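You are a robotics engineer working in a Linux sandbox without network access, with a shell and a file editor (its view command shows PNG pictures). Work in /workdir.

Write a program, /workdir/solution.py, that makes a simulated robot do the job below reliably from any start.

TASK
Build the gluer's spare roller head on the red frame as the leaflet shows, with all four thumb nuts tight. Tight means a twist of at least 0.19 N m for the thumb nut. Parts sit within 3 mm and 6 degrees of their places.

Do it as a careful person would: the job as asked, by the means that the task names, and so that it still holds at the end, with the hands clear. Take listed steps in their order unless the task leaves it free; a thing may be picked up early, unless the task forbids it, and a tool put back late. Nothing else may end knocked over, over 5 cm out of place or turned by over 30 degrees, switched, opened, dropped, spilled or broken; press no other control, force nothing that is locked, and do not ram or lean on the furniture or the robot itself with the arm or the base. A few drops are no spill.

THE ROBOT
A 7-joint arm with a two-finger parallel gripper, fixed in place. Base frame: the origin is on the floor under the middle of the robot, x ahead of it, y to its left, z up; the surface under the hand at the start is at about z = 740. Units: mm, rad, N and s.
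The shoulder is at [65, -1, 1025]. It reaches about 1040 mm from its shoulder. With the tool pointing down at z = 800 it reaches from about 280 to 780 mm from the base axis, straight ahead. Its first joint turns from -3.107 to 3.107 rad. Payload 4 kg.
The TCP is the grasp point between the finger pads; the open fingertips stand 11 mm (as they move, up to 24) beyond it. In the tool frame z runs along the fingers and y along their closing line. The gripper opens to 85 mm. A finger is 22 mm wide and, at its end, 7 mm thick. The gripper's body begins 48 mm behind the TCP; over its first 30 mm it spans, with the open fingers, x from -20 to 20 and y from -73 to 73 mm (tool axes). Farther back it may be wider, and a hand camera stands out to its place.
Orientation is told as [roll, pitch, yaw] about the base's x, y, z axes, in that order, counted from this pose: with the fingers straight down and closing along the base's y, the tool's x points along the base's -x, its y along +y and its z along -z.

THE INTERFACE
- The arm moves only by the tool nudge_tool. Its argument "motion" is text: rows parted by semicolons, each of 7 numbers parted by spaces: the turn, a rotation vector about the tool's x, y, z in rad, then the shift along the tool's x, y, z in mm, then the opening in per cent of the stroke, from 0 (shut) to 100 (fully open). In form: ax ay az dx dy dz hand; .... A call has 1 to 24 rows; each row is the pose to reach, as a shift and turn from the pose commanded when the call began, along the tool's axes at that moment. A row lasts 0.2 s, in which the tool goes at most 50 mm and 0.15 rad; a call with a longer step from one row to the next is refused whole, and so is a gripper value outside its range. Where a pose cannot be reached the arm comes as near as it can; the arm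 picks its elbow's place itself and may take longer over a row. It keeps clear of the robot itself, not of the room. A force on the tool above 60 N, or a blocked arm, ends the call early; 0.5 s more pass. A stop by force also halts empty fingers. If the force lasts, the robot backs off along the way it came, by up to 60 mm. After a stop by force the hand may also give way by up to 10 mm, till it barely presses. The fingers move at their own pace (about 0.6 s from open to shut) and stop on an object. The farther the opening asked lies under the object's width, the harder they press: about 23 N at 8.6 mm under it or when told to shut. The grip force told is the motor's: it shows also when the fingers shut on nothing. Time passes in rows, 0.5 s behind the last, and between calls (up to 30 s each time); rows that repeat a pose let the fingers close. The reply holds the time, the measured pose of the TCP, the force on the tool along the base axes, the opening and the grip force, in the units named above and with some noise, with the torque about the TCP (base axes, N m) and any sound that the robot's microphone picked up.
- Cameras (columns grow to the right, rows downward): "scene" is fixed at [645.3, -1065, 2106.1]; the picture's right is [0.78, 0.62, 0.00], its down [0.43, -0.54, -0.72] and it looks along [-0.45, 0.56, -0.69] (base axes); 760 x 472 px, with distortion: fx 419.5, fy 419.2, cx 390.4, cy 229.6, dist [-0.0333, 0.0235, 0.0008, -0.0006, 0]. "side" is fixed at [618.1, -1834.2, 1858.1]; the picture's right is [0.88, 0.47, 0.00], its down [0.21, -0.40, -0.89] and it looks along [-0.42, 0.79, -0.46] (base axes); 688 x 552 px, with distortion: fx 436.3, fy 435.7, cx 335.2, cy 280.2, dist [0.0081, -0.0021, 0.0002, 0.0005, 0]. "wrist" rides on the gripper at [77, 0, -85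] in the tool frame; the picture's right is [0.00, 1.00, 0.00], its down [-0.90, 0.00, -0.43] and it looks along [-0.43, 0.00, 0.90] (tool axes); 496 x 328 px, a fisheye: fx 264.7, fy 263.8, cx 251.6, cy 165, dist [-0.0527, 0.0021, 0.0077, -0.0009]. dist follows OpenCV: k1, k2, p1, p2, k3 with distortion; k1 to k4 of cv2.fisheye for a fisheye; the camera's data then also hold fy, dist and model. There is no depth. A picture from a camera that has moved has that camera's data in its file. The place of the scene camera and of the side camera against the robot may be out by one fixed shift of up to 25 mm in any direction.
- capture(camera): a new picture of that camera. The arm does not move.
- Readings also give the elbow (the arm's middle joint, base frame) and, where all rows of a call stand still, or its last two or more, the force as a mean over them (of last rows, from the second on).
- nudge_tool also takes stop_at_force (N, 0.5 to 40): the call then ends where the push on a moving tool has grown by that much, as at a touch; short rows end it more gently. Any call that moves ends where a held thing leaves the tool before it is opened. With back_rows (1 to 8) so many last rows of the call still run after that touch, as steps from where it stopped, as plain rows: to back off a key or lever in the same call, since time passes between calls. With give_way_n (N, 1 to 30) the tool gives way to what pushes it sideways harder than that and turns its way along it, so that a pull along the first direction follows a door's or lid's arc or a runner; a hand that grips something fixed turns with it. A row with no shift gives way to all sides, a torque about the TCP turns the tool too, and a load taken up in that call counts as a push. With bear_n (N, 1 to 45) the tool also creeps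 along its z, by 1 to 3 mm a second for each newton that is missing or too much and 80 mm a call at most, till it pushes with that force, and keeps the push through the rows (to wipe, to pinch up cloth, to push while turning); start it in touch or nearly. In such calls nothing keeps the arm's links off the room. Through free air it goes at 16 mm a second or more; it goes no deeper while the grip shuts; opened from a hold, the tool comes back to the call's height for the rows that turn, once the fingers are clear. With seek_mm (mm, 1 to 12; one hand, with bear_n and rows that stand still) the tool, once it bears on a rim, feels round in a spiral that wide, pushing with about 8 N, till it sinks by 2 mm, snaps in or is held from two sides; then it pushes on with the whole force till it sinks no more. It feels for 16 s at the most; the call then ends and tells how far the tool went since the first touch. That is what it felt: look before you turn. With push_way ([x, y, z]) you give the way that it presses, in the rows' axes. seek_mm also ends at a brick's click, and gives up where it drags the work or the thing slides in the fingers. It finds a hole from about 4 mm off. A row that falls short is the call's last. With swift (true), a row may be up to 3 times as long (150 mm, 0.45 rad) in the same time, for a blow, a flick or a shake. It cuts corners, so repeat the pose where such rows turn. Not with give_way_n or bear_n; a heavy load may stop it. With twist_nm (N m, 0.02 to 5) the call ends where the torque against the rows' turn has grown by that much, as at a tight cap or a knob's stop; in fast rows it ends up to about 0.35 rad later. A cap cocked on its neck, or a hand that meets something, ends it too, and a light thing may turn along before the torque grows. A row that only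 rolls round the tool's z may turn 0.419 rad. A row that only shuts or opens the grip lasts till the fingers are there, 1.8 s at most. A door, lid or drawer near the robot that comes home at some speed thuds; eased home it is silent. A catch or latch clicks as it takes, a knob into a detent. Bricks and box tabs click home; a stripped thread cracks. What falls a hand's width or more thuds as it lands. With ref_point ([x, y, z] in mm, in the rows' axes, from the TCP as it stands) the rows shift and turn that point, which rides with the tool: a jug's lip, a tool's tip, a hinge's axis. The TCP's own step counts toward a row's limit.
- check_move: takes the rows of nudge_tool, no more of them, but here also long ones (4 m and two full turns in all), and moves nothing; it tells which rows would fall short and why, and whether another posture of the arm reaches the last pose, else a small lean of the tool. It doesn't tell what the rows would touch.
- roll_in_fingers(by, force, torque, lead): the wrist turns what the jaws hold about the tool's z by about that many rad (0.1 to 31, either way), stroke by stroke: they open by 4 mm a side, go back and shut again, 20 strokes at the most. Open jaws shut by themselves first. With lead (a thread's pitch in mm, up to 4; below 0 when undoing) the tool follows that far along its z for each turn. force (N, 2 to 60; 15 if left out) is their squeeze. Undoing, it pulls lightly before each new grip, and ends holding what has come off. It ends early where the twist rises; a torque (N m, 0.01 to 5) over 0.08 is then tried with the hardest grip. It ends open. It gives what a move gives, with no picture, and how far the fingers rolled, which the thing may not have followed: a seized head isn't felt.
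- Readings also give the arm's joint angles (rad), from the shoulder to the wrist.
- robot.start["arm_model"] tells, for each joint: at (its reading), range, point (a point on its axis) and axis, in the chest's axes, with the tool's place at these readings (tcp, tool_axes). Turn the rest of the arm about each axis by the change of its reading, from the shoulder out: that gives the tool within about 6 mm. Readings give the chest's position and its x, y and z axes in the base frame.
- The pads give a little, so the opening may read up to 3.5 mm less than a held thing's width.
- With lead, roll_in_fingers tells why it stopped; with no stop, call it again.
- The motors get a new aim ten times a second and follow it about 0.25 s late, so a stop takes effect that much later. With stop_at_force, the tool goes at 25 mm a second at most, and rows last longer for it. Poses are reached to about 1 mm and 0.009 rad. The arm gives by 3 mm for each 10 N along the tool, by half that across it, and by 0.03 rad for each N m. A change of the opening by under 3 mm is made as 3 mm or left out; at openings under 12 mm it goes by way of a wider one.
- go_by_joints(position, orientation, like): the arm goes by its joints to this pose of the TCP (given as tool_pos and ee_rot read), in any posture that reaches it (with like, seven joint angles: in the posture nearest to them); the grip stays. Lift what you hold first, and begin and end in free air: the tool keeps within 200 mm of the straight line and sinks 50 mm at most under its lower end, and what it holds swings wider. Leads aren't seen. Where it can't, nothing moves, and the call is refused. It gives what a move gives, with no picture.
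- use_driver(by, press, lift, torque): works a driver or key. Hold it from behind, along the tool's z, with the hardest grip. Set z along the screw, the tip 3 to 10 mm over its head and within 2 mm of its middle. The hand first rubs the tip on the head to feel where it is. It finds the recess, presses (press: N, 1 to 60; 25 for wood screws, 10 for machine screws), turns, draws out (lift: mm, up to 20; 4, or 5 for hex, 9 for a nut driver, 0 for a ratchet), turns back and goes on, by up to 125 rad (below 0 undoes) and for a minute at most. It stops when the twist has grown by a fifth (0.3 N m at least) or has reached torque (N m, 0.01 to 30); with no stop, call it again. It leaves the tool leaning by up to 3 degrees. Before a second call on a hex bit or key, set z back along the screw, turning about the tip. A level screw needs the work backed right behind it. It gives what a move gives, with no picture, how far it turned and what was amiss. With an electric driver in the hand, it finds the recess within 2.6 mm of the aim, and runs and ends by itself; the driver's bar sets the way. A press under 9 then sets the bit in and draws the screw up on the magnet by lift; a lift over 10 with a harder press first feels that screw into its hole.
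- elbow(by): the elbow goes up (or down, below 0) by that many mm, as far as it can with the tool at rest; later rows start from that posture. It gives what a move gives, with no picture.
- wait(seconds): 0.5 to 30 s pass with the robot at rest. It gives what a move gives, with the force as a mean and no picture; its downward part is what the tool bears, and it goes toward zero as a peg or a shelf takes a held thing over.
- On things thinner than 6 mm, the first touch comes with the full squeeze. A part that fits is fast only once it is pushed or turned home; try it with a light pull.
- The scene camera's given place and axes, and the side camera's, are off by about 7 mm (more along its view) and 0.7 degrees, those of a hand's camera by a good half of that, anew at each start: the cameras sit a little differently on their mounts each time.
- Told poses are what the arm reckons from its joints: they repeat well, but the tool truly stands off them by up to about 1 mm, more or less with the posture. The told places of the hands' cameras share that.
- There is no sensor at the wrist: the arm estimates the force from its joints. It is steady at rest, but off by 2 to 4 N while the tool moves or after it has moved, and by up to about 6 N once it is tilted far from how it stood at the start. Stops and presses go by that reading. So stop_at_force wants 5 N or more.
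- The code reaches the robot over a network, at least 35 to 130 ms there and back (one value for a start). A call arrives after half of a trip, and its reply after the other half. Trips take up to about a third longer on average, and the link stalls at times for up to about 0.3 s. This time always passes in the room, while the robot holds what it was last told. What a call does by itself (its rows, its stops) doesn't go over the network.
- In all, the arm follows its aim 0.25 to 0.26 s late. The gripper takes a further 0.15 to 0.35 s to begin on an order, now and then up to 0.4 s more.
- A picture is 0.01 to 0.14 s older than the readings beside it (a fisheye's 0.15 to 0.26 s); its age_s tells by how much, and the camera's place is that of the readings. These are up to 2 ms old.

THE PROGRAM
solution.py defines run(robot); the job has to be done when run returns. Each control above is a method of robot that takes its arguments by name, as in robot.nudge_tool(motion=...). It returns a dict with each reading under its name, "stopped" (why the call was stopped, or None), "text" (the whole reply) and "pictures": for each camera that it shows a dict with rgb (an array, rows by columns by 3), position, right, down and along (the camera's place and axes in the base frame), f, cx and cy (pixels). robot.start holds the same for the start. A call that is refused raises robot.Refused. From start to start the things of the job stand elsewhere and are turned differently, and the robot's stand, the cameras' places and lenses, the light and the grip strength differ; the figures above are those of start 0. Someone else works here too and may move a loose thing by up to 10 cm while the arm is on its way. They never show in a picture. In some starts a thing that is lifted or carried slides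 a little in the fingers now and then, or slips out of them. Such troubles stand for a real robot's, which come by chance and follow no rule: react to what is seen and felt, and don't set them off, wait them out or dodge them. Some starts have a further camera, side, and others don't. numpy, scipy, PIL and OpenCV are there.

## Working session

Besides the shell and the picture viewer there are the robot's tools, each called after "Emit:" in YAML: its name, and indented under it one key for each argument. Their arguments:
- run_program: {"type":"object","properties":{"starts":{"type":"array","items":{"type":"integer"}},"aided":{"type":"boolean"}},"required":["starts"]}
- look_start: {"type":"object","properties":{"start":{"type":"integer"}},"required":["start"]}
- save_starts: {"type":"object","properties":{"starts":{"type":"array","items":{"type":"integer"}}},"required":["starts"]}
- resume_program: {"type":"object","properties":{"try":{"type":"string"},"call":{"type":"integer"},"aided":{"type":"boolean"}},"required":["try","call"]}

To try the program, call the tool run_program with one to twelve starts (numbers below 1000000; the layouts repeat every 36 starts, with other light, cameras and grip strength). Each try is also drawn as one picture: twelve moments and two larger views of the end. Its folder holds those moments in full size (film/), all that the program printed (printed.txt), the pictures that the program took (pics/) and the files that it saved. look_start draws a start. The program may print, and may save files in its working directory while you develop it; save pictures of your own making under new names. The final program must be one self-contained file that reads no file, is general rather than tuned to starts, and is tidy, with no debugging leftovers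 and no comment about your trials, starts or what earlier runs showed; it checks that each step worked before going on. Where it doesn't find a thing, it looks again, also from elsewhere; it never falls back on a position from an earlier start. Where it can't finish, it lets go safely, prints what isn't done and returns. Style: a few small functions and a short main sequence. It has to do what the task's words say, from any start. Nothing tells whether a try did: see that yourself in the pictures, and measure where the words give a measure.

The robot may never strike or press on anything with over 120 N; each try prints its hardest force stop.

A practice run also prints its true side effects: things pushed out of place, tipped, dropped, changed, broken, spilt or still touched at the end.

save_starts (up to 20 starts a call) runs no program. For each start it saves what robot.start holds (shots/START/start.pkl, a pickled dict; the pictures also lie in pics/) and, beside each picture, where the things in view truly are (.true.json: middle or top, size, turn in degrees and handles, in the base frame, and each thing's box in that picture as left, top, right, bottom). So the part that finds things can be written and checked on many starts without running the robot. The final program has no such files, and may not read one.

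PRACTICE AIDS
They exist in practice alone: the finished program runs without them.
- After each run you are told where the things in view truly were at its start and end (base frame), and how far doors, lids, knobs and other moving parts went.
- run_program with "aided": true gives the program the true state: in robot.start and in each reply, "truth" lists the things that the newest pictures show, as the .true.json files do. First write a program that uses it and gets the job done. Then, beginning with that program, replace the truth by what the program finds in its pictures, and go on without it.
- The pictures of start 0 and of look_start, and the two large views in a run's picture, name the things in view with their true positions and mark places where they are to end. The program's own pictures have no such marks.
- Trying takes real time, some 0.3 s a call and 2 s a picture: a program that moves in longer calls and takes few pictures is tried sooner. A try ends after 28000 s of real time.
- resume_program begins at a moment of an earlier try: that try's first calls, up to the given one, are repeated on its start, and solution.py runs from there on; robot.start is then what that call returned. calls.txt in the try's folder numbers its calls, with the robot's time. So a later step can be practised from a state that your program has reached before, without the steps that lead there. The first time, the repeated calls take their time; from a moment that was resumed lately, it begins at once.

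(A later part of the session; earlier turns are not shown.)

Emit:
run_program:
  starts: [368,369,372,376,377,379,381,382,383,385,389,397]

```text
start 368: the program ran to its end; ended at 2553 s after 1109 calls; force stops 0; side effects: none; picture: runs/044_start368/film.png
truly, at the start (base frame, mm): roller frame middle [520.0, 331.0, 823.0], turned -154.0 degrees; glue trough middle [846.0, 165.0, 762.0], turned -45.0 degrees; short bearing block middle [327.0, 455.0, 760.0], turned -47.0 degrees; tall bearing block middle [179.0, 587.0, 773.0], turned -69.0 degrees; keeper block middle [265.0, 520.0, 759.0], turned -47.0 degrees; green buffer middle [172.0, 446.0, 749.0], turned 101.0 degrees; bridge bar middle [154.0, 539.0, 763.0], turned 43.0 degrees; short bearing block middle [586.0, 150.0, 760.0], turned -151.0 degrees; tall bearing block middle [657.0, 130.0, 773.0], turned -91.0 degrees; keeper block middle [736.0, 30.0, 759.0], turned -45.0 degrees; green buffer middle [643.0, 68.0, 758.0], turned 117.0 degrees; bridge bar middle [561.0, 109.0, 763.0], turned 45.0 degrees; ribbed glue roller middle [326.0, 578.0, 775.0], turned -47.0 degrees; chrome roller middle [732.0, 153.0, 775.0], turned -45.0 degrees; brass feed plate middle [465.0, 654.0, 754.0], turned -80.0 degrees; stripper comb middle [855.0, 282.0, 747.0], turned -68.0 degrees
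truly, at the end (base frame, mm): roller frame middle [520.0, 331.0, 823.0], turned -154.0 degrees; glue trough middle [520.0, 331.0, 770.0], turned 26.0 degrees; short bearing block middle [443.0, 294.0, 791.0], turned 26.0 degrees; tall bearing block middle [596.0, 369.0, 826.0], turned 26.0 degrees; keeper block middle [443.0, 294.0, 859.0], turned 26.0 degrees; green buffer middle [596.0, 370.0, 872.0], turned 174.0 degrees; bridge bar middle [596.0, 370.0, 887.0], turned 26.0 degrees; short bearing block middle [596.0, 369.0, 791.0], turned 26.0 degrees; tall bearing block middle [444.0, 295.0, 826.0], turned 26.0 degrees; keeper block middle [596.0, 369.0, 859.0], turned 26.0 degrees; green buffer middle [443.0, 294.0, 872.0], turned -129.0 degrees; bridge bar middle [443.0, 295.0, 887.0], turned -154.0 degrees; ribbed glue roller middle [520.0, 332.0, 792.0], turned -154.0 degrees; chrome roller middle [520.0, 331.0, 839.0], turned 26.0 degrees; brass feed plate middle [497.0, 377.0, 818.0], turned -154.0 degrees; stripper comb middle [542.0, 286.0, 818.0], turned -154.0 degrees
Looking again: the stripper comb has shifted too far in the fingers.
The roller head is built and its four nuts are tight.

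start 369: the program ran to its end; ended at 2799 s after 1215 calls; force stops 0; side effects: none; picture: runs/044_start369/film.png
truly, at the start (base frame, mm): roller frame middle [480.0, 281.0, 823.0], turned -126.0 degrees; glue trough middle [777.0, 88.0, 762.0], turned -45.0 degrees; short bearing block middle [386.0, 383.0, 751.0], turned -59.0 degrees; tall bearing block middle [116.0, 504.0, 773.0], turned -45.0 degrees; keeper block middle [188.0, 396.0, 759.0], turned -164.0 degrees; green buffer middle [186.0, 468.0, 758.0], turned -119.0 degrees; bridge bar middle [68.0, 456.0, 763.0], turned 45.0 degrees; short bearing block middle [545.0, 35.0, 760.0], turned 50.0 degrees; tall bearing block middle [628.0, 7.0, 773.0], turned -175.0 degrees; keeper block middle [667.0, -47.0, 759.0], turned -45.0 degrees; green buffer middle [588.0, 53.0, 758.0], turned 148.0 degrees; bridge bar middle [491.0, 32.0, 763.0], turned 45.0 degrees; ribbed glue roller middle [239.0, 499.0, 775.0], turned -45.0 degrees; chrome roller middle [663.0, 76.0, 775.0], turned -45.0 degrees; brass feed plate middle [400.0, 579.0, 752.0], turned 118.0 degrees; stripper comb middle [682.0, 221.0, 763.0], turned 132.0 degrees
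truly, at the end (base frame, mm): roller frame middle [480.0, 281.0, 823.0], turned -126.0 degrees; glue trough middle [479.0, 281.0, 767.0], turned 54.0 degrees; short bearing block middle [530.0, 351.0, 791.0], turned -126.0 degrees; tall bearing block middle [529.0, 351.0, 826.0], turned -126.0 degrees; keeper block middle [431.0, 213.0, 859.0], turned 54.0 degrees; green buffer middle [529.0, 350.0, 872.0], turned 134.0 degrees; bridge bar middle [531.0, 350.0, 887.0], turned 54.0 degrees; short bearing block middle [430.0, 213.0, 791.0], turned 54.0 degrees; tall bearing block middle [430.0, 212.0, 826.0], turned -126.0 degrees; keeper block middle [529.0, 351.0, 859.0], turned -126.0 degrees; green buffer middle [432.0, 212.0, 872.0], turned 115.0 degrees; bridge bar middle [430.0, 213.0, 887.0], turned 54.0 degrees; ribbed glue roller middle [480.0, 282.0, 792.0], turned -126.0 degrees; chrome roller middle [479.0, 281.0, 839.0], turned 54.0 degrees; brass feed plate middle [438.0, 311.0, 818.0], turned -126.0 degrees; stripper comb middle [521.0, 252.0, 818.0], turned -126.0 degrees
Looking again: the short bearing block is not in the fingers.
Looking again: the short bearing block is not in the fingers.
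Looking again: the bridge bar is not in the fingers.
The roller head is built and its four nuts are tight.

start 372: the program ran to its end; ended at 2985 s after 1337 calls; force stops 0; side effects: none; picture: runs/044_start372/film.png
truly, at the start (base frame, mm): roller frame middle [566.0, 391.0, 823.0], turned 55.0 degrees; glue trough middle [876.0, 217.0, 762.0], turned -43.0 degrees; short bearing block middle [405.0, 463.0, 760.0], turned 31.0 degrees; tall bearing block middle [278.0, 453.0, 773.0], turned 149.0 degrees; keeper block middle [213.0, 588.0, 759.0], turned 34.0 degrees; green buffer middle [194.0, 485.0, 749.0], turned 46.0 degrees; bridge bar middle [186.0, 558.0, 763.0], turned 45.0 degrees; short bearing block middle [646.0, 188.0, 760.0], turned -126.0 degrees; tall bearing block middle [704.0, 138.0, 773.0], turned -43.0 degrees; keeper block middle [770.0, 77.0, 759.0], turned -43.0 degrees; green buffer middle [691.0, 34.0, 758.0], turned 155.0 degrees; bridge bar middle [592.0, 149.0, 763.0], turned 47.0 degrees; ribbed glue roller middle [357.0, 602.0, 775.0], turned -45.0 degrees; chrome roller middle [761.0, 200.0, 775.0], turned -43.0 degrees; brass feed plate middle [426.0, 700.0, 762.0], turned -147.0 degrees; stripper comb middle [825.0, 369.0, 754.0], turned -78.0 degrees
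truly, at the end (base frame, mm): roller frame middle [558.0, 382.0, 823.0], turned 56.0 degrees; glue trough middle [559.0, 382.0, 767.0], turned 56.0 degrees; short bearing block middle [606.0, 453.0, 791.0], turned -124.0 degrees; tall bearing block middle [606.0, 453.0, 826.0], turned 56.0 degrees; keeper block middle [510.0, 313.0, 859.0], turned -124.0 degrees; green buffer middle [606.0, 453.0, 872.0], turned -33.0 degrees; bridge bar middle [510.0, 313.0, 887.0], turned -124.0 degrees; short bearing block middle [510.0, 313.0, 791.0], turned -125.0 degrees; tall bearing block middle [510.0, 313.0, 826.0], turned -124.0 degrees; keeper block middle [606.0, 453.0, 859.0], turned -125.0 degrees; green buffer middle [509.0, 313.0, 872.0], turned 122.0 degrees; bridge bar middle [607.0, 452.0, 887.0], turned 55.0 degrees; ribbed glue roller middle [558.0, 383.0, 792.0], turned -125.0 degrees; chrome roller middle [557.0, 383.0, 839.0], turned 56.0 degrees; brass feed plate middle [600.0, 354.0, 818.0], turned 56.0 degrees; stripper comb middle [516.0, 411.0, 818.0], turned 56.0 degrees
Looking again: the fingers got no grip on the thumb nut.
The roller head is built and its four nuts are tight.

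start 376: the program ran to its end; ended at 2805 s after 1246 calls; force stops 0; side effects: none; picture: runs/044_start376/film.png
truly, at the start (base frame, mm): roller frame middle [461.0, 358.0, 823.0], turned 72.0 degrees; glue trough middle [821.0, 196.0, 762.0], turned -47.0 degrees; short bearing block middle [316.0, 453.0, 760.0], turned 71.0 degrees; tall bearing block middle [214.0, 547.0, 773.0], turned 24.0 degrees; keeper block middle [118.0, 486.0, 754.0], turned -155.0 degrees; green buffer middle [150.0, 573.0, 758.0], turned 86.0 degrees; bridge bar middle [110.0, 555.0, 763.0], turned 45.0 degrees; short bearing block middle [583.0, 194.0, 760.0], turned -47.0 degrees; tall bearing block middle [604.0, 141.0, 773.0], turned -34.0 degrees; keeper block middle [698.0, 46.0, 759.0], turned 136.0 degrees; green buffer middle [658.0, 154.0, 758.0], turned 55.0 degrees; bridge bar middle [534.0, 148.0, 763.0], turned 43.0 degrees; ribbed glue roller middle [281.0, 599.0, 775.0], turned -45.0 degrees; chrome roller middle [706.0, 186.0, 775.0], turned -47.0 degrees; brass feed plate middle [358.0, 717.0, 758.0], turned -9.0 degrees; stripper comb middle [856.0, 306.0, 747.0], turned -153.0 degrees
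truly, at the end (base frame, mm): roller frame middle [462.0, 358.0, 823.0], turned 72.0 degrees; glue trough middle [462.0, 358.0, 767.0], turned 72.0 degrees; short bearing block middle [488.0, 439.0, 791.0], turned 72.0 degrees; tall bearing block middle [488.0, 439.0, 826.0], turned -108.0 degrees; keeper block middle [489.0, 439.0, 859.0], turned 72.0 degrees; green buffer middle [436.0, 278.0, 872.0], turned 4.0 degrees; bridge bar middle [436.0, 278.0, 887.0], turned -108.0 degrees; short bearing block middle [435.0, 278.0, 791.0], turned -108.0 degrees; tall bearing block middle [435.0, 278.0, 826.0], turned -108.0 degrees; keeper block middle [436.0, 278.0, 859.0], turned 72.0 degrees; green buffer middle [490.0, 439.0, 872.0], turned 28.0 degrees; bridge bar middle [490.0, 439.0, 887.0], turned 71.0 degrees; ribbed glue roller middle [462.0, 359.0, 792.0], turned -108.0 degrees; chrome roller middle [462.0, 359.0, 839.0], turned 72.0 degrees; brass feed plate middle [510.0, 342.0, 818.0], turned 72.0 degrees; stripper comb middle [413.0, 374.0, 818.0], turned 72.0 degrees
The roller head is built and its four nuts are tight.

start 377: the program ran to its end; ended at 2943 s after 1296 calls; force stops 0; side effects: none; picture: runs/044_start377/film.png
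truly, at the start (base frame, mm): roller frame middle [423.0, 430.0, 823.0], turned -143.0 degrees; glue trough middle [813.0, 332.0, 758.0], turned 34.0 degrees; short bearing block middle [308.0, 549.0, 757.0], turned 70.0 degrees; tall bearing block middle [87.0, 674.0, 773.0], turned -45.0 degrees; keeper block middle [115.0, 562.0, 759.0], turned -10.0 degrees; green buffer middle [91.0, 508.0, 749.0], turned 142.0 degrees; bridge bar middle [39.0, 626.0, 763.0], turned 45.0 degrees; short bearing block middle [523.0, 243.0, 760.0], turned -1.0 degrees; tall bearing block middle [571.0, 173.0, 773.0], turned -69.0 degrees; keeper block middle [580.0, 68.0, 759.0], turned 152.0 degrees; green buffer middle [499.0, 163.0, 758.0], turned 44.0 degrees; bridge bar middle [456.0, 209.0, 763.0], turned 45.0 degrees; ribbed glue roller middle [210.0, 670.0, 775.0], turned -45.0 degrees; chrome roller middle [627.0, 252.0, 775.0], turned -45.0 degrees; brass feed plate middle [280.0, 776.0, 761.0], turned -119.0 degrees; stripper comb middle [687.0, 407.0, 754.0], turned 169.0 degrees
truly, at the end (base frame, mm): roller frame middle [423.0, 430.0, 823.0], turned -143.0 degrees; glue trough middle [423.0, 430.0, 767.0], turned 37.0 degrees; short bearing block middle [354.0, 379.0, 791.0], turned -143.0 degrees; tall bearing block middle [490.0, 481.0, 826.0], turned 37.0 degrees; keeper block middle [354.0, 379.0, 859.0], turned 37.0 degrees; green buffer middle [489.0, 482.0, 872.0], turned -131.0 degrees; bridge bar middle [490.0, 481.0, 887.0], turned 37.0 degrees; short bearing block middle [490.0, 481.0, 791.0], turned 37.0 degrees; tall bearing block middle [354.0, 379.0, 826.0], turned 37.0 degrees; keeper block middle [490.0, 481.0, 859.0], turned -143.0 degrees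; green buffer middle [354.0, 380.0, 872.0], turned -165.0 degrees; bridge bar middle [354.0, 379.0, 887.0], turned -143.0 degrees; ribbed glue roller middle [422.0, 431.0, 792.0], turned -143.0 degrees; chrome roller middle [423.0, 431.0, 839.0], turned 37.0 degrees; brass feed plate middle [392.0, 471.0, 818.0], turned -143.0 degrees; stripper comb middle [453.0, 389.0, 818.0], turned -143.0 degrees
Looking again: the fingers got no grip on the feed plate.
Looking again: the keeper block is not in the fingers.
Looking again: the thumb nut is not in the fingers.
The roller head is built and its four nuts are tight.

start 379: the program ran to its end; ended at 2847 s after 1257 calls; force stops 0; side effects: none; picture: runs/044_start379/film.png
truly, at the start (base frame, mm): roller frame middle [451.0, 427.0, 823.0], turned -46.0 degrees; glue trough middle [808.0, 354.0, 753.0], turned 94.0 degrees; short bearing block middle [311.0, 469.0, 750.0], turned 124.0 degrees; tall bearing block middle [141.0, 514.0, 773.0], turned 122.0 degrees; keeper block middle [122.0, 652.0, 759.0], turned 70.0 degrees; green buffer middle [235.0, 552.0, 758.0], turned -66.0 degrees; bridge bar middle [74.0, 590.0, 763.0], turned 45.0 degrees; short bearing block middle [540.0, 221.0, 760.0], turned -45.0 degrees; tall bearing block middle [612.0, 45.0, 773.0], turned -76.0 degrees; keeper block middle [667.0, 94.0, 759.0], turned -45.0 degrees; green buffer middle [579.0, 199.0, 758.0], turned 58.0 degrees; bridge bar middle [491.0, 173.0, 763.0], turned 45.0 degrees; ribbed glue roller middle [245.0, 634.0, 775.0], turned -45.0 degrees; chrome roller middle [663.0, 217.0, 775.0], turned -45.0 degrees; brass feed plate middle [402.0, 731.0, 752.0], turned 102.0 degrees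; stripper comb middle [673.0, 334.0, 765.0], turned -45.0 degrees
truly, at the end (base frame, mm): roller frame middle [451.0, 427.0, 823.0], turned -46.0 degrees; glue trough middle [451.0, 426.0, 767.0], turned 134.0 degrees; short bearing block middle [392.0, 488.0, 791.0], turned 134.0 degrees; tall bearing block middle [391.0, 488.0, 826.0], turned 134.0 degrees; keeper block middle [392.0, 488.0, 859.0], turned -46.0 degrees; bridge bar middle [392.0, 489.0, 887.0], turned -46.0 degrees; short bearing block middle [510.0, 366.0, 791.0], turned -46.0 degrees; tall bearing block middle [510.0, 366.0, 826.0], turned -46.0 degrees; keeper block middle [510.0, 366.0, 859.0], turned -46.0 degrees; green buffer middle [511.0, 367.0, 872.0], turned 75.0 degrees; bridge bar middle [510.0, 366.0, 887.0], turned 134.0 degrees; ribbed glue roller middle [451.0, 428.0, 792.0], turned -46.0 degrees; chrome roller middle [451.0, 428.0, 839.0], turned 134.0 degrees; brass feed plate middle [414.0, 391.0, 818.0], turned -46.0 degrees; stripper comb middle [488.0, 463.0, 818.0], turned -46.0 degrees; thumb nut middle [373.0, 470.0, 899.0], turned -8.0 degrees
Looking again: the fingers got no grip on the glue trough.
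The roller head is built and its four nuts are tight.

start 381: the program ran to its end; ended at 2770 s after 1199 calls; force stops 0; side effects: none; picture: runs/044_start381/film.png
truly, at the start (base frame, mm): roller frame middle [469.0, 301.0, 823.0], turned -42.0 degrees; glue trough middle [891.0, 239.0, 753.0], turned 133.0 degrees; short bearing block middle [327.0, 391.0, 760.0], turned -86.0 degrees; tall bearing block middle [158.0, 532.0, 773.0], turned -45.0 degrees; keeper block middle [202.0, 510.0, 759.0], turned -157.0 degrees; green buffer middle [240.0, 425.0, 758.0], turned 29.0 degrees; bridge bar middle [110.0, 484.0, 763.0], turned 45.0 degrees; short bearing block middle [603.0, 111.0, 760.0], turned -131.0 degrees; tall bearing block middle [639.0, 52.0, 773.0], turned -45.0 degrees; keeper block middle [702.0, -12.0, 759.0], turned -45.0 degrees; green buffer middle [684.0, 18.0, 758.0], turned 136.0 degrees; bridge bar middle [527.0, 67.0, 763.0], turned 45.0 degrees; ribbed glue roller middle [281.0, 528.0, 775.0], turned -45.0 degrees; chrome roller middle [698.0, 111.0, 775.0], turned -45.0 degrees; brass feed plate middle [434.0, 629.0, 747.0], turned 163.0 degrees; stripper comb middle [719.0, 245.0, 756.0], turned 46.0 degrees
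truly, at the end (base frame, mm): roller frame middle [469.0, 301.0, 823.0], turned -42.0 degrees; glue trough middle [469.0, 302.0, 767.0], turned -42.0 degrees; short bearing block middle [406.0, 358.0, 791.0], turned 138.0 degrees; tall bearing block middle [405.0, 357.0, 826.0], turned -41.0 degrees; keeper block middle [533.0, 245.0, 859.0], turned 138.0 degrees; bridge bar middle [406.0, 358.0, 887.0], turned -41.0 degrees; short bearing block middle [533.0, 244.0, 791.0], turned -42.0 degrees; tall bearing block middle [532.0, 245.0, 826.0], turned -42.0 degrees; keeper block middle [406.0, 358.0, 859.0], turned -42.0 degrees; green buffer middle [534.0, 245.0, 872.0], turned -168.0 degrees; bridge bar middle [533.0, 245.0, 887.0], turned 138.0 degrees; ribbed glue roller middle [469.0, 301.0, 792.0], turned 138.0 degrees; chrome roller middle [469.0, 300.0, 839.0], turned -41.0 degrees; brass feed plate middle [436.0, 263.0, 818.0], turned -41.0 degrees; stripper comb middle [503.0, 340.0, 818.0], turned -42.0 degrees; thumb nut middle [423.0, 377.0, 899.0], turned 39.0 degrees
Looking again: the short bearing block is not in the fingers.
Looking again: the bridge bar is not in the fingers.
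Looking again: the bridge bar is not in the fingers.
The roller head is built and its four nuts are tight.

start 382: the program ran to its end; ended at 2654 s after 1137 calls; force stops 0; side effects: none; picture: runs/044_start382/film.png
truly, at the start (base frame, mm): roller frame middle [453.0, 258.0, 823.0], turned -135.0 degrees; glue trough middle [812.0, 124.0, 762.0], turned -45.0 degrees; short bearing block middle [329.0, 399.0, 760.0], turned -111.0 degrees; tall bearing block middle [164.0, 551.0, 773.0], turned -45.0 degrees; keeper block middle [228.0, 487.0, 759.0], turned -45.0 degrees; green buffer middle [182.0, 507.0, 758.0], turned -145.0 degrees; bridge bar middle [117.0, 502.0, 763.0], turned 45.0 degrees; short bearing block middle [571.0, 132.0, 760.0], turned 72.0 degrees; tall bearing block middle [602.0, 4.0, 773.0], turned 146.0 degrees; keeper block middle [658.0, 63.0, 759.0], turned -12.0 degrees; green buffer middle [569.0, 23.0, 758.0], turned 46.0 degrees; bridge bar middle [527.0, 67.0, 763.0], turned 45.0 degrees; ribbed glue roller middle [287.0, 547.0, 775.0], turned -45.0 degrees; chrome roller middle [698.0, 111.0, 775.0], turned -45.0 degrees; brass feed plate middle [337.0, 707.0, 756.0], turned -154.0 degrees; stripper comb middle [835.0, 228.0, 747.0], turned -63.0 degrees
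truly, at the end (base frame, mm): roller frame middle [453.0, 258.0, 823.0], turned -135.0 degrees; glue trough middle [454.0, 258.0, 767.0], turned 45.0 degrees; short bearing block middle [513.0, 318.0, 791.0], turned -135.0 degrees; tall bearing block middle [513.0, 319.0, 826.0], turned -135.0 degrees; keeper block middle [513.0, 318.0, 859.0], turned -135.0 degrees; green buffer middle [514.0, 318.0, 872.0], turned 96.0 degrees; bridge bar middle [514.0, 318.0, 887.0], turned -135.0 degrees; short bearing block middle [393.0, 198.0, 791.0], turned 45.0 degrees; tall bearing block middle [393.0, 198.0, 826.0], turned 45.0 degrees; keeper block middle [393.0, 198.0, 859.0], turned -135.0 degrees; green buffer middle [393.0, 197.0, 872.0], turned 39.0 degrees; bridge bar middle [393.0, 198.0, 887.0], turned 45.0 degrees; ribbed glue roller middle [453.0, 258.0, 792.0], turned -135.0 degrees; chrome roller middle [454.0, 259.0, 839.0], turned 45.0 degrees; brass feed plate middle [417.0, 294.0, 818.0], turned -135.0 degrees; stripper comb middle [490.0, 222.0, 818.0], turned -135.0 degrees
The roller head is built and its four nuts are tight.

start 383: the program ran to its end; ended at 2615 s after 1122 calls; force stops 0; side effects: none; picture: runs/044_start383/film.png
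truly, at the start (base frame, mm): roller frame middle [298.0, 342.0, 823.0], turned -42.0 degrees; glue trough middle [671.0, 194.0, 762.0], turned -45.0 degrees; short bearing block middle [180.0, 460.0, 760.0], turned -125.0 degrees; tall bearing block middle [42.0, 586.0, 773.0], turned -100.0 degrees; keeper block middle [-6.0, 469.0, 754.0], turned -156.0 degrees; green buffer middle [35.0, 509.0, 758.0], turned -11.0 degrees; bridge bar middle [-32.0, 555.0, 763.0], turned 45.0 degrees; short bearing block middle [432.0, 218.0, 760.0], turned -106.0 degrees; tall bearing block middle [506.0, 93.0, 773.0], turned -155.0 degrees; keeper block middle [561.0, 59.0, 759.0], turned -45.0 degrees; green buffer middle [450.0, 134.0, 758.0], turned 65.0 degrees; bridge bar middle [385.0, 138.0, 763.0], turned 45.0 degrees; ribbed glue roller middle [139.0, 599.0, 775.0], turned -45.0 degrees; chrome roller middle [556.0, 182.0, 775.0], turned -45.0 degrees; brass feed plate middle [223.0, 725.0, 758.0], turned -110.0 degrees; stripper comb middle [714.0, 300.0, 747.0], turned 118.0 degrees
truly, at the end (base frame, mm): roller frame middle [298.0, 342.0, 823.0], turned -42.0 degrees; glue trough middle [299.0, 342.0, 767.0], turned 138.0 degrees; short bearing block middle [235.0, 398.0, 791.0], turned 138.0 degrees; tall bearing block middle [235.0, 398.0, 826.0], turned 138.0 degrees; keeper block middle [235.0, 398.0, 859.0], turned 138.0 degrees; bridge bar middle [236.0, 398.0, 887.0], turned -41.0 degrees; short bearing block middle [363.0, 285.0, 791.0], turned -42.0 degrees; tall bearing block middle [362.0, 285.0, 826.0], turned -42.0 degrees; keeper block middle [363.0, 285.0, 859.0], turned -42.0 degrees; green buffer middle [363.0, 286.0, 872.0], turned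 88.0 degrees; bridge bar middle [362.0, 285.0, 887.0], turned 138.0 degrees; ribbed glue roller middle [300.0, 342.0, 792.0], turned -41.0 degrees; chrome roller middle [299.0, 341.0, 839.0], turned 138.0 degrees; brass feed plate middle [265.0, 303.0, 818.0], turned -42.0 degrees; stripper comb middle [333.0, 380.0, 818.0], turned -42.0 degrees; thumb nut middle [252.0, 418.0, 899.0], turned 177.0 degrees
The roller head is built and its four nuts are tight.

start 385: the program ran to its end; ended at 2750 s after 1169 calls; force stops 0; side effects: none; picture: runs/044_start385/film.png
truly, at the start (base frame, mm): roller frame middle [466.0, 434.0, 823.0], turned 146.0 degrees; glue trough middle [873.0, 320.0, 759.0], turned 41.0 degrees; short bearing block middle [284.0, 548.0, 760.0], turned -42.0 degrees; tall bearing block middle [145.0, 699.0, 773.0], turned -159.0 degrees; keeper block middle [238.0, 606.0, 759.0], turned -161.0 degrees; green buffer middle [168.0, 562.0, 758.0], turned -42.0 degrees; bridge bar middle [105.0, 619.0, 763.0], turned 48.0 degrees; short bearing block middle [575.0, 257.0, 760.0], turned -45.0 degrees; tall bearing block middle [607.0, 214.0, 773.0], turned -57.0 degrees; keeper block middle [591.0, 150.0, 759.0], turned -53.0 degrees; green buffer middle [634.0, 105.0, 758.0], turned 65.0 degrees; bridge bar middle [527.0, 209.0, 763.0], turned 45.0 degrees; ribbed glue roller middle [274.0, 671.0, 775.0], turned -42.0 degrees; chrome roller middle [698.0, 252.0, 775.0], turned -45.0 degrees; brass feed plate middle [439.0, 674.0, 756.0], turned 40.0 degrees; stripper comb middle [740.0, 441.0, 753.0], turned 173.0 degrees
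truly, at the end (base frame, mm): roller frame middle [466.0, 434.0, 823.0], turned 146.0 degrees; glue trough middle [466.0, 434.0, 767.0], turned -34.0 degrees; short bearing block middle [396.0, 481.0, 791.0], turned -34.0 degrees; tall bearing block middle [396.0, 482.0, 826.0], turned 145.0 degrees; keeper block middle [396.0, 482.0, 859.0], turned 146.0 degrees; green buffer middle [396.0, 482.0, 872.0], turned -52.0 degrees; bridge bar middle [537.0, 385.0, 887.0], turned -34.0 degrees; short bearing block middle [537.0, 385.0, 791.0], turned -34.0 degrees; tall bearing block middle [536.0, 385.0, 826.0], turned -35.0 degrees; keeper block middle [537.0, 385.0, 859.0], turned -35.0 degrees; green buffer middle [537.0, 385.0, 872.0], turned 110.0 degrees; bridge bar middle [397.0, 482.0, 887.0], turned 145.0 degrees; ribbed glue roller middle [467.0, 434.0, 792.0], turned 146.0 degrees; chrome roller middle [466.0, 433.0, 839.0], turned -35.0 degrees; brass feed plate middle [495.0, 476.0, 818.0], turned 145.0 degrees; stripper comb middle [438.0, 391.0, 818.0], turned 146.0 degrees
Looking again: the thumb nut is not in the fingers.
The roller head is built and its four nuts are tight.

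start 389: the program ran to its end; ended at 2851 s after 1261 calls; force stops 0; side effects: none; picture: runs/044_start389/film.png
truly, at the start (base frame, mm): roller frame middle [598.0, 388.0, 823.0], turned -144.0 degrees; glue trough middle [919.0, 270.0, 759.0], turned -139.0 degrees; short bearing block middle [417.0, 481.0, 760.0], turned 124.0 degrees; tall bearing block middle [232.0, 470.0, 773.0], turned 17.0 degrees; keeper block middle [151.0, 525.0, 750.0], turned 36.0 degrees; green buffer middle [339.0, 537.0, 758.0], turned -146.0 degrees; bridge bar middle [180.0, 555.0, 763.0], turned 45.0 degrees; short bearing block middle [634.0, 202.0, 760.0], turned -103.0 degrees; tall bearing block middle [695.0, 100.0, 773.0], turned 50.0 degrees; keeper block middle [773.0, 59.0, 759.0], turned -45.0 degrees; green buffer middle [658.0, 78.0, 758.0], turned -45.0 degrees; bridge bar middle [598.0, 138.0, 763.0], turned 45.0 degrees; ribbed glue roller middle [351.0, 599.0, 775.0], turned -45.0 degrees; chrome roller middle [769.0, 182.0, 775.0], turned -45.0 degrees; brass feed plate middle [502.0, 594.0, 756.0], turned -41.0 degrees; stripper comb middle [842.0, 344.0, 753.0], turned -165.0 degrees
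truly, at the end (base frame, mm): roller frame middle [589.0, 381.0, 823.0], turned -145.0 degrees; glue trough middle [589.0, 382.0, 767.0], turned 35.0 degrees; short bearing block middle [658.0, 430.0, 791.0], turned 35.0 degrees; tall bearing block middle [659.0, 430.0, 826.0], turned -145.0 degrees; keeper block middle [658.0, 430.0, 859.0], turned -145.0 degrees; green buffer middle [519.0, 332.0, 872.0], turned 102.0 degrees; bridge bar middle [658.0, 430.0, 887.0], turned -145.0 degrees; short bearing block middle [519.0, 332.0, 791.0], turned -145.0 degrees; tall bearing block middle [519.0, 333.0, 826.0], turned 35.0 degrees; keeper block middle [519.0, 332.0, 859.0], turned -145.0 degrees; green buffer middle [658.0, 429.0, 872.0], turned -103.0 degrees; bridge bar middle [519.0, 333.0, 887.0], turned 35.0 degrees; ribbed glue roller middle [589.0, 381.0, 792.0], turned -145.0 degrees; chrome roller middle [588.0, 381.0, 839.0], turned 35.0 degrees; brass feed plate middle [559.0, 423.0, 818.0], turned -145.0 degrees; stripper comb middle [619.0, 339.0, 818.0], turned -145.0 degrees
Looking again: the short bearing block is not in the fingers.
The roller head is built and its four nuts are tight.

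start 397: the program ran to its end; ended at 3017 s after 1324 calls; force stops 0; side effects: none; picture: runs/044_start397/film.png
truly, at the start (base frame, mm): roller frame middle [501.0, 316.0, 823.0], turned -131.0 degrees; glue trough middle [883.0, 195.0, 761.0], turned -89.0 degrees; short bearing block middle [359.0, 407.0, 760.0], turned 127.0 degrees; tall bearing block middle [212.0, 578.0, 773.0], turned -29.0 degrees; keeper block middle [269.0, 496.0, 759.0], turned -9.0 degrees; green buffer middle [223.0, 440.0, 758.0], turned -7.0 degrees; bridge bar middle [145.0, 520.0, 763.0], turned 45.0 degrees; short bearing block middle [610.0, 151.0, 760.0], turned -45.0 degrees; tall bearing block middle [666.0, 106.0, 773.0], turned -144.0 degrees; keeper block middle [706.0, -18.0, 759.0], turned 143.0 degrees; green buffer middle [740.0, 13.0, 758.0], turned -59.0 degrees; bridge bar middle [562.0, 103.0, 763.0], turned 45.0 degrees; ribbed glue roller middle [316.0, 564.0, 775.0], turned -45.0 degrees; chrome roller middle [733.0, 146.0, 775.0], turned -45.0 degrees; brass feed plate middle [392.0, 713.0, 753.0], turned -59.0 degrees; stripper comb middle [777.0, 299.0, 755.0], turned -50.0 degrees
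truly, at the end (base frame, mm): roller frame middle [500.0, 316.0, 823.0], turned -131.0 degrees; glue trough middle [500.0, 317.0, 767.0], turned 49.0 degrees; short bearing block middle [444.0, 253.0, 791.0], turned 49.0 degrees; tall bearing block middle [557.0, 380.0, 826.0], turned -131.0 degrees; keeper block middle [445.0, 252.0, 859.0], turned -132.0 degrees; green buffer middle [445.0, 252.0, 872.0], turned -118.0 degrees; bridge bar middle [558.0, 380.0, 887.0], turned -131.0 degrees; short bearing block middle [557.0, 380.0, 791.0], turned -132.0 degrees; tall bearing block middle [445.0, 252.0, 826.0], turned -132.0 degrees; keeper block middle [557.0, 380.0, 859.0], turned 49.0 degrees; green buffer middle [557.0, 379.0, 872.0], turned -103.0 degrees; bridge bar middle [444.0, 253.0, 887.0], turned 48.0 degrees; ribbed glue roller middle [501.0, 317.0, 792.0], turned -131.0 degrees; chrome roller middle [501.0, 316.0, 839.0], turned 49.0 degrees; brass feed plate middle [463.0, 350.0, 818.0], turned -131.0 degrees; stripper comb middle [539.0, 282.0, 818.0], turned -131.0 degrees
Looking again: the stripper comb is not in the fingers.
Looking again: the stripper comb is not in the fingers.
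Looking again: the bridge bar is not in the fingers.
Looking again: the thumb nut is not in the fingers.
Looking again: the thumb nut is not in the fingers.
The roller head is built and its four nuts are tight.
```

```bash
cd /workdir && cmp solution.py good/final_044.py && echo same && wc -l solution.py && ls runs | tail -15 && ls runs/044_start368 && cat runs/044_start368/printed.txt | head -80
```

```text
same
1824 solution.py
042_start364
042_start367
043_start367
044_start368
044_start369
044_start372
044_start376
044_start377
044_start379
044_start381
044_start382
044_start383
044_start385
044_start389
044_start397
calls.txt
film
film.png
pics
printed.txt
solution.py
Looking again: the stripper comb has shifted too far in the fingers.
The roller head is built and its four nuts are tight.
```

View /workdir/runs/044_start368/film.png

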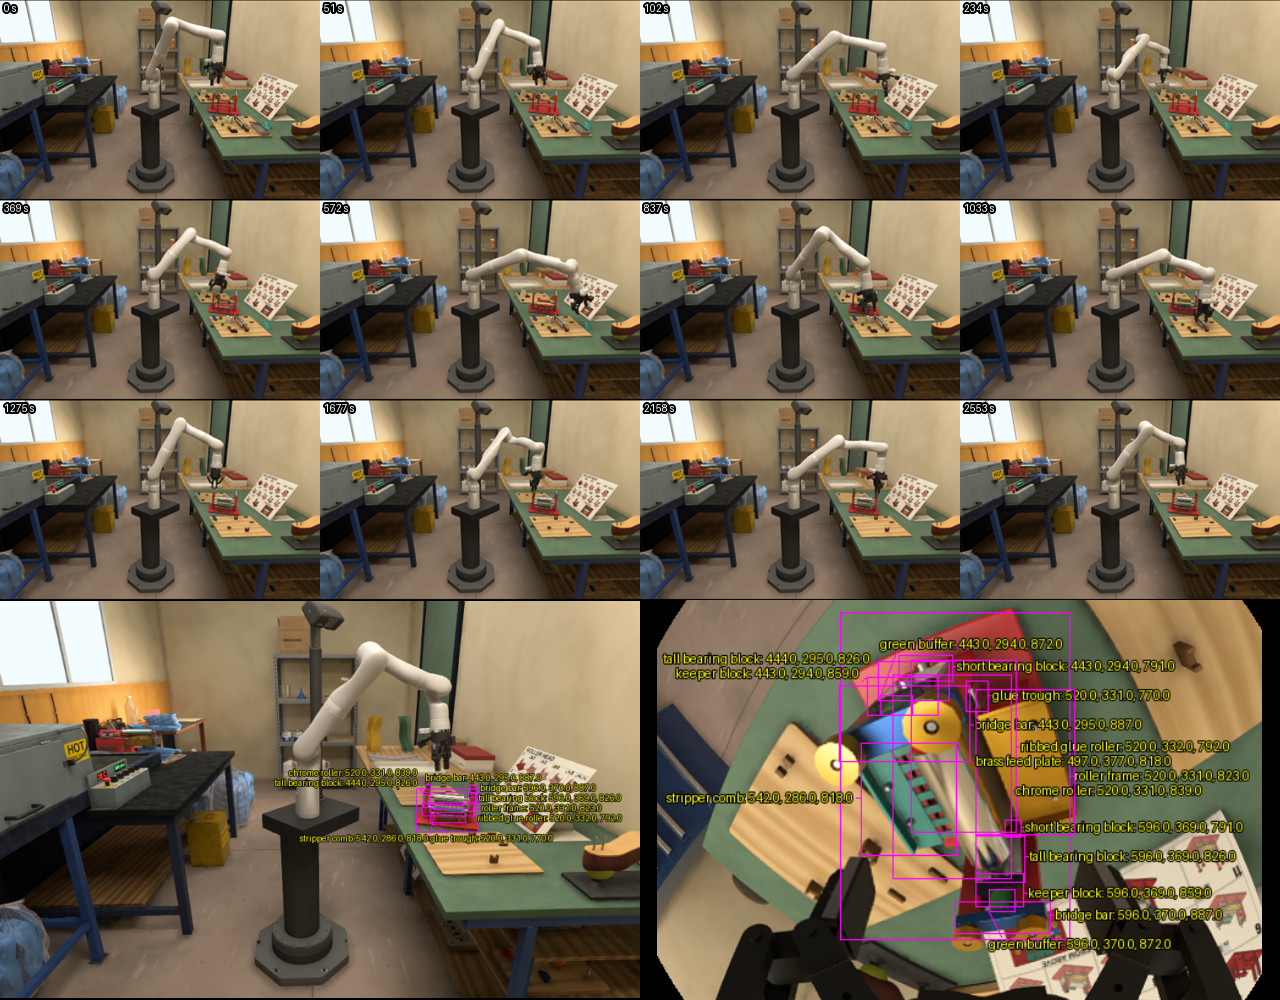

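```bash
cd /workdir && ls runs/044_start368/film runs/044_start368/pics | head -60; ls runs/044_start368/pics | wc -l; head -c 6000 runs/044_start368/calls.txt; ls dev; cat dev/cs.py
```

```text
runs/044_start368/film:
00_0s.png
01_51s.png
02_102s.png
03_234s.png
04_369s.png
05_572s.png
06_837s.png
07_1033s.png
08_1275s.png
09_1677s.png
10_2158s.png
11_2553s.png

runs/044_start368/pics:
000_scene.json
000_scene.png
000_side.json
000_side.png
000_wrist.json
000_wrist.png
007_wrist.json
007_wrist.png
012_wrist.json
012_wrist.png
017_wrist.json
017_wrist.png
022_wrist.json
022_wrist.png
027_wrist.json
027_wrist.png
032_wrist.json
032_wrist.png
038_wrist.json
038_wrist.png
043_wrist.json
043_wrist.png
050_wrist.json
050_wrist.png
055_wrist.json
055_wrist.png
061_wrist.json
061_wrist.png
066_wrist.json
066_wrist.png
071_wrist.json
071_wrist.png
077_wrist.json
077_wrist.png
082_wrist.json
082_wrist.png
087_wrist.json
087_wrist.png
092_wrist.json
092_wrist.png
096_wrist.json
096_wrist.png
1000_wrist.json
1000_wrist.png
1022_wrist.json
318
1 1.6 s nudge_tool
2 9.5 s go_by_joints
3 12.0 s nudge_tool
4 12.8 s nudge_tool
5 13.5 s nudge_tool
6 13.6 s capture
7 16.1 s nudge_tool
8 16.9 s nudge_tool
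9 17.6 s nudge_tool
10 17.7 s capture
11 22.2 s nudge_tool
12 23.0 s nudge_tool
13 23.8 s nudge_tool
14 23.9 s capture
15 28.1 s nudge_tool
16 28.9 s nudge_tool
17 29.7 s nudge_tool
18 29.8 s capture
19 33.8 s nudge_tool
20 34.6 s nudge_tool
21 35.4 s nudge_tool
22 35.5 s capture
23 38.1 s nudge_tool
24 38.9 s nudge_tool
25 39.7 s nudge_tool
26 39.7 s capture
27 45.2 s nudge_tool
28 46.0 s nudge_tool
29 46.8 s nudge_tool
30 47.5 s nudge_tool
31 47.6 s capture
32 51.3 s nudge_tool
33 52.1 s nudge_tool
34 52.8 s nudge_tool
35 52.9 s capture
36 55.9 s elbow
37 61.3 s nudge_tool
38 63.1 s nudge_tool
39 63.9 s nudge_tool
40 64.7 s nudge_tool
41 64.7 s capture
42 67.9 s nudge_tool
43 68.7 s nudge_tool
44 69.5 s nudge_tool
45 69.5 s capture
46 71.2 s elbow
47 73.8 s nudge_tool
48 74.5 s nudge_tool
49 75.3 s nudge_tool
50 75.4 s capture
51 78.5 s nudge_tool
52 79.3 s nudge_tool
53 80.1 s nudge_tool
54 80.2 s capture
55 85.3 s nudge_tool
56 86.1 s nudge_tool
57 86.8 s nudge_tool
58 86.9 s capture
59 88.2 s elbow
60 91.3 s nudge_tool
61 92.1 s nudge_tool
62 92.9 s nudge_tool
63 93.0 s capture
64 95.9 s nudge_tool
65 96.7 s nudge_tool
66 97.5 s nudge_tool
67 97.5 s capture
68 100.7 s nudge_tool
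69 101.5 s nudge_tool
70 102.2 s nudge_tool
71 102.3 s capture
72 135.1 s nudge_tool
73 135.9 s nudge_tool
74 136.7 s nudge_tool
75 136.7 s capture
76 140.2 s nudge_tool
77 141.0 s nudge_tool
78 141.8 s nudge_tool
79 141.8 s capture
80 143.4 s elbow
81 148.8 s nudge_tool
82 150.5 s nudge_tool
83 151.3 s nudge_tool
84 152.1 s nudge_tool
85 152.2 s capture
86 164.5 s nudge_tool
87 165.2 s nudge_tool
88 168.2 s nudge_tool
89 169.0 s nudge_tool
90 170.8 s nudge_tool
91 173.1 s nudge_tool
92 175.2 s nudge_tool
93 180.6 s nudge_tool
94 183.6 s nudge_tool
95 184.4 s nudge_tool
96 185.2 s nudge_tool
97 185.2 s capture
98 189.4 s nudge_tool
99 191.2 s nudge_tool
100 193.1 s nudge_tool
101 196.1 s elbow
102 196.9 s nudge_tool
103 199.2 s nudge_tool
104 200.0 s nudge_tool
105 200.8 s nudge_tool
106 200.8 s capture
107 204.6 s nudge_tool
108 205.3 s nudge_tool
109 206.1 s nudge_tool
110 206.2 s capture
111 209.9 s nudge_tool
112 210.7 s nudge_tool
113 211.4 s nudge_tool
114 211.5 s capture
115 218.9 s elbow
116 222.3 s nudge_tool
117 223.1 s nudge_tool
118 226.1 s nudge_tool
119 226.8 s nudge_tool
120 228.4 s nudge_tool
121 230.8 s nudge_tool
122 232.4 s nudge_tool
123 234.2 s nudge_tool
124 235.0 s nudge_tool
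125 236.8 s nudge_tool
126 240.8 s nudge_tool
127 241.5 s nudge_tool
128 242.3 s nudge_tool
129 243.1 s nudge_tool
130 243.2 s capture
131 244.4 s nudge_tool
132 250.9 s nudge_tool
133 251.7 s nudge_tool
134 251.8 s capture
135 253.1 s nudge_tool
136 253.8 s nudge_tool
137 254.8 s nudge_tool
138 255.8 s nudge_tool
139 256.8 s nudge_tool
140 257.7 s nudge_tool
141 261.3 s nudge_tool
142 263.3 s nudge_tool
143 265.2 s nudge_tool
144 266.2 s nudge_tool
145 267.9 s nudge_tool
146 268.7 s nudge_tool
147 269.5 s nudge_tool
148 269.6 s capture
149 271.2 s nudge_tool
150 276.6 s nudge_tool
151 278.2 s nudge_tool
152 279.0 s nudge_tool
153 279.8 s nudge_tool
154 279.8 s capture
155 282.3 s elbow
156 283.9 s nudge_tool
157 287.7 s nudge_tool
158 288.5 s nudge_tool
159 289.3 s nudge_tool
160 289.3 s capture
161 294.0 s nudge_tool
162 294.9 s nudge_tool
163 295.7 s nudge_tool
164 295.8 s capture
165 300.5 s nudge_tool
166 301.2 s nudge_tool
167 302.0 s nudge_tool
168 302.1 s capture
169 308.7 s elbow
170 312.7 s nudge_tool
171 313.5 s nudge_tool
172 316.5 s nudge_tool
173 317.3 s nudge_tool
174 319.0 s nudge_tool
175 321.4 s nudge_tool
176 323.5 s nudge_tool
177 326.8 s nudge_tool
178 327.6 s nudge_tool
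179 328.4 s nudge_tool
180 329.2 s nudge_tool
181 329.2 s capture
182 330.4 s nudge_tool
183 332.4 s nudge_tool
184 333.1 s nudge_tool
185 333.2 s capture
186 334.4 s nudge_tool
187 335.2 s nudge_tool
188 336.2 s nudge_tool
189 339.6 s nudge_tool
190 344.9 s nudge_tool
191 346.1 s nudge_tool
192 348.3 s nudge_tool
193 350.1 s nudge_tool
194 352.0 s nudge_tool
195 353.9 s nudge_tool
196 357.1 s nudge_tool
197 357.9 s nudge_tool
198 358.7 s nudge_tool
199 358.7 s capture
200 360.4 s nudge_tool
201 365.8 s nudge_tool
202 368.5 s nudge_tool
203 369.3 s nudge_tool
204 370.1 s nudge_tool
205 370.1 s capture
206 372.7 s nudge_tool
207 376.9 s nudge_tool
208 377.7 s nudge_tool
209 378.4 s nudge_tool
210 378.5 s capture
211 380.2 s elbow
212 384.8 s nudge_tool
213 385.5 s nudge_tool
214 386.3 s nudge_tool
215 386.4 s capture
216 391.8 s nudge_tool
217 392.6 s nudge_tool
218 393.4 s nudge_tool
219 393.4 s capture
220 402.1 s elbow
221 407.5 s nudge_tool
222 410.2 s nudge_tool
223 411.0 s nudge_tool
224 414.0 s nudge_tool
225 414.8 s nudge_tool
226 416.9 s nudge_tool
227 419.3 s nudge_tool
228 420.8 s elbow
229 422.7 s nudge_tool
230 428.1 s nudge_tool
231 429.7 s nudge_tool
232 430.5 s nudge_tool
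233 431.3 s nudge_tool
234 432.0 s nudge_tool
235 432.1 s capture
236 433.4 s nudge_tool
237 435.2 s nudge_tool
238 436.0 s nudge_tool
239 436.1 s capture
240 437.3 s nudge_tool
241 438.0 s nudge_tool
242 439.0 s nudge_tool
243 440.0 s nudge_tool
244 440.9 s nudge_tool
245 441.9 s nudge_tool
246 444.9 s nudge_tool
247 446.2 s nudge_tool
248 447.0 s nudge_tool
249 451.3 s nudge_tool
250 452.1 s nudge_tool
251 454.3 s nudge_tool
252 455.1 s nudge_tool
253 457.7 s nudge_tool
254 459.9 s nudge_tool
255 461.6 s nudge_tool
256 463.6 s nudge_tool
257 465.5 s nudge_tool
258 468.7 s nudge_tool
259 469.5 s nudge_tool
260 470.2 s nudge_tool
261 470.3 s capture
262 472.0 s nudge_tool
263 477.4 s nudge_tool
264 479.9 s nudge_tool
265 480.7 s nudge_tool
266 481.5 s nudge_tool
267 481.5 s capture
268 484.0 s nudge_tool
269 487.2 s nudge_tool
270 488.0 s nudge_tool
271 488.7 s nudge_tool
272 488.8 s capture
273 492.5 s nudge_tool
274 493.2 s nudge_tool
275 494.0 s nudge_tool
276 494.1 s capture
277 497.8 sba.py
base.py
build.sh
cal.pkl
cam.py
col.py
col2.py
col3.py
core.py
cs.py
dims.py
dims2.py
ed.py
final.sh
harness.py
leaf.py
lib.py
maps.py
mkhold.py
mkres.py
mounts.pkl
none.py
ortho.py
par.sh
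quick.py
replay.py
res0.pkl
res11.pkl
res12.pkl
res14.pkl
res16.pkl
res17.pkl
res19.pkl
res3.pkl
res4.pkl
rs.py
sh7.py
show.py
stat.py
t1.py
t10.py
t11.py
t12.py
t13.py
t14.py
t15.py
t16.py
t17.py
t18.py
t19.py
t2.py
t20.py
t21.py
t22.py
t23.py
t24.py
t3.py
t30.py
t31.py
t32.py
t33.py
t4.py
t40.py
t41.py
t42.py
t43.py
t44.py
t5.py
t50.py
t51.py
t52.py
t53.py
t54.py
t55.py
t56.py
t6.py
t7.py
t8.py
t9.py
truths.py
try7.py
unused.py
uw.py
v.py
x1.py
x10.py
x2.py
x20.py
x3.py
x4.py
x5.py
x6.py
x7.py
x8.py
x9.py
# cs.py RUN first last step cols scale : contact sheet of the wrist pictures (index = order of capture)
import sys,glob,cv2,numpy as np
run=sys.argv[1]; a,b,st,cols=map(int,sys.argv[2:6]); sc=float(sys.argv[6])
F=sorted(glob.glob(f'/workdir/runs/{run}/pics/*_wrist.png'),key=lambda f:int(f.split('/')[-1].split('_')[0]))[1:]
S=[]
for i in range(a,min(b+1,len(F)),st):
    im=cv2.resize(cv2.imread(F[i]),None,fx=sc,fy=sc,interpolation=cv2.INTER_AREA if sc<1 else cv2.INTER_CUBIC)
    S.append(cv2.putText(im,str(i),(4,14),0,.5,(255,255,255),1))
S+=[S[0]*0]*(-len(S)%cols)
cv2.imwrite('/workdir/pics/a.png',np.vstack([np.hstack(S[i:i+cols]) for i in range(0,len(S),cols)]))
```

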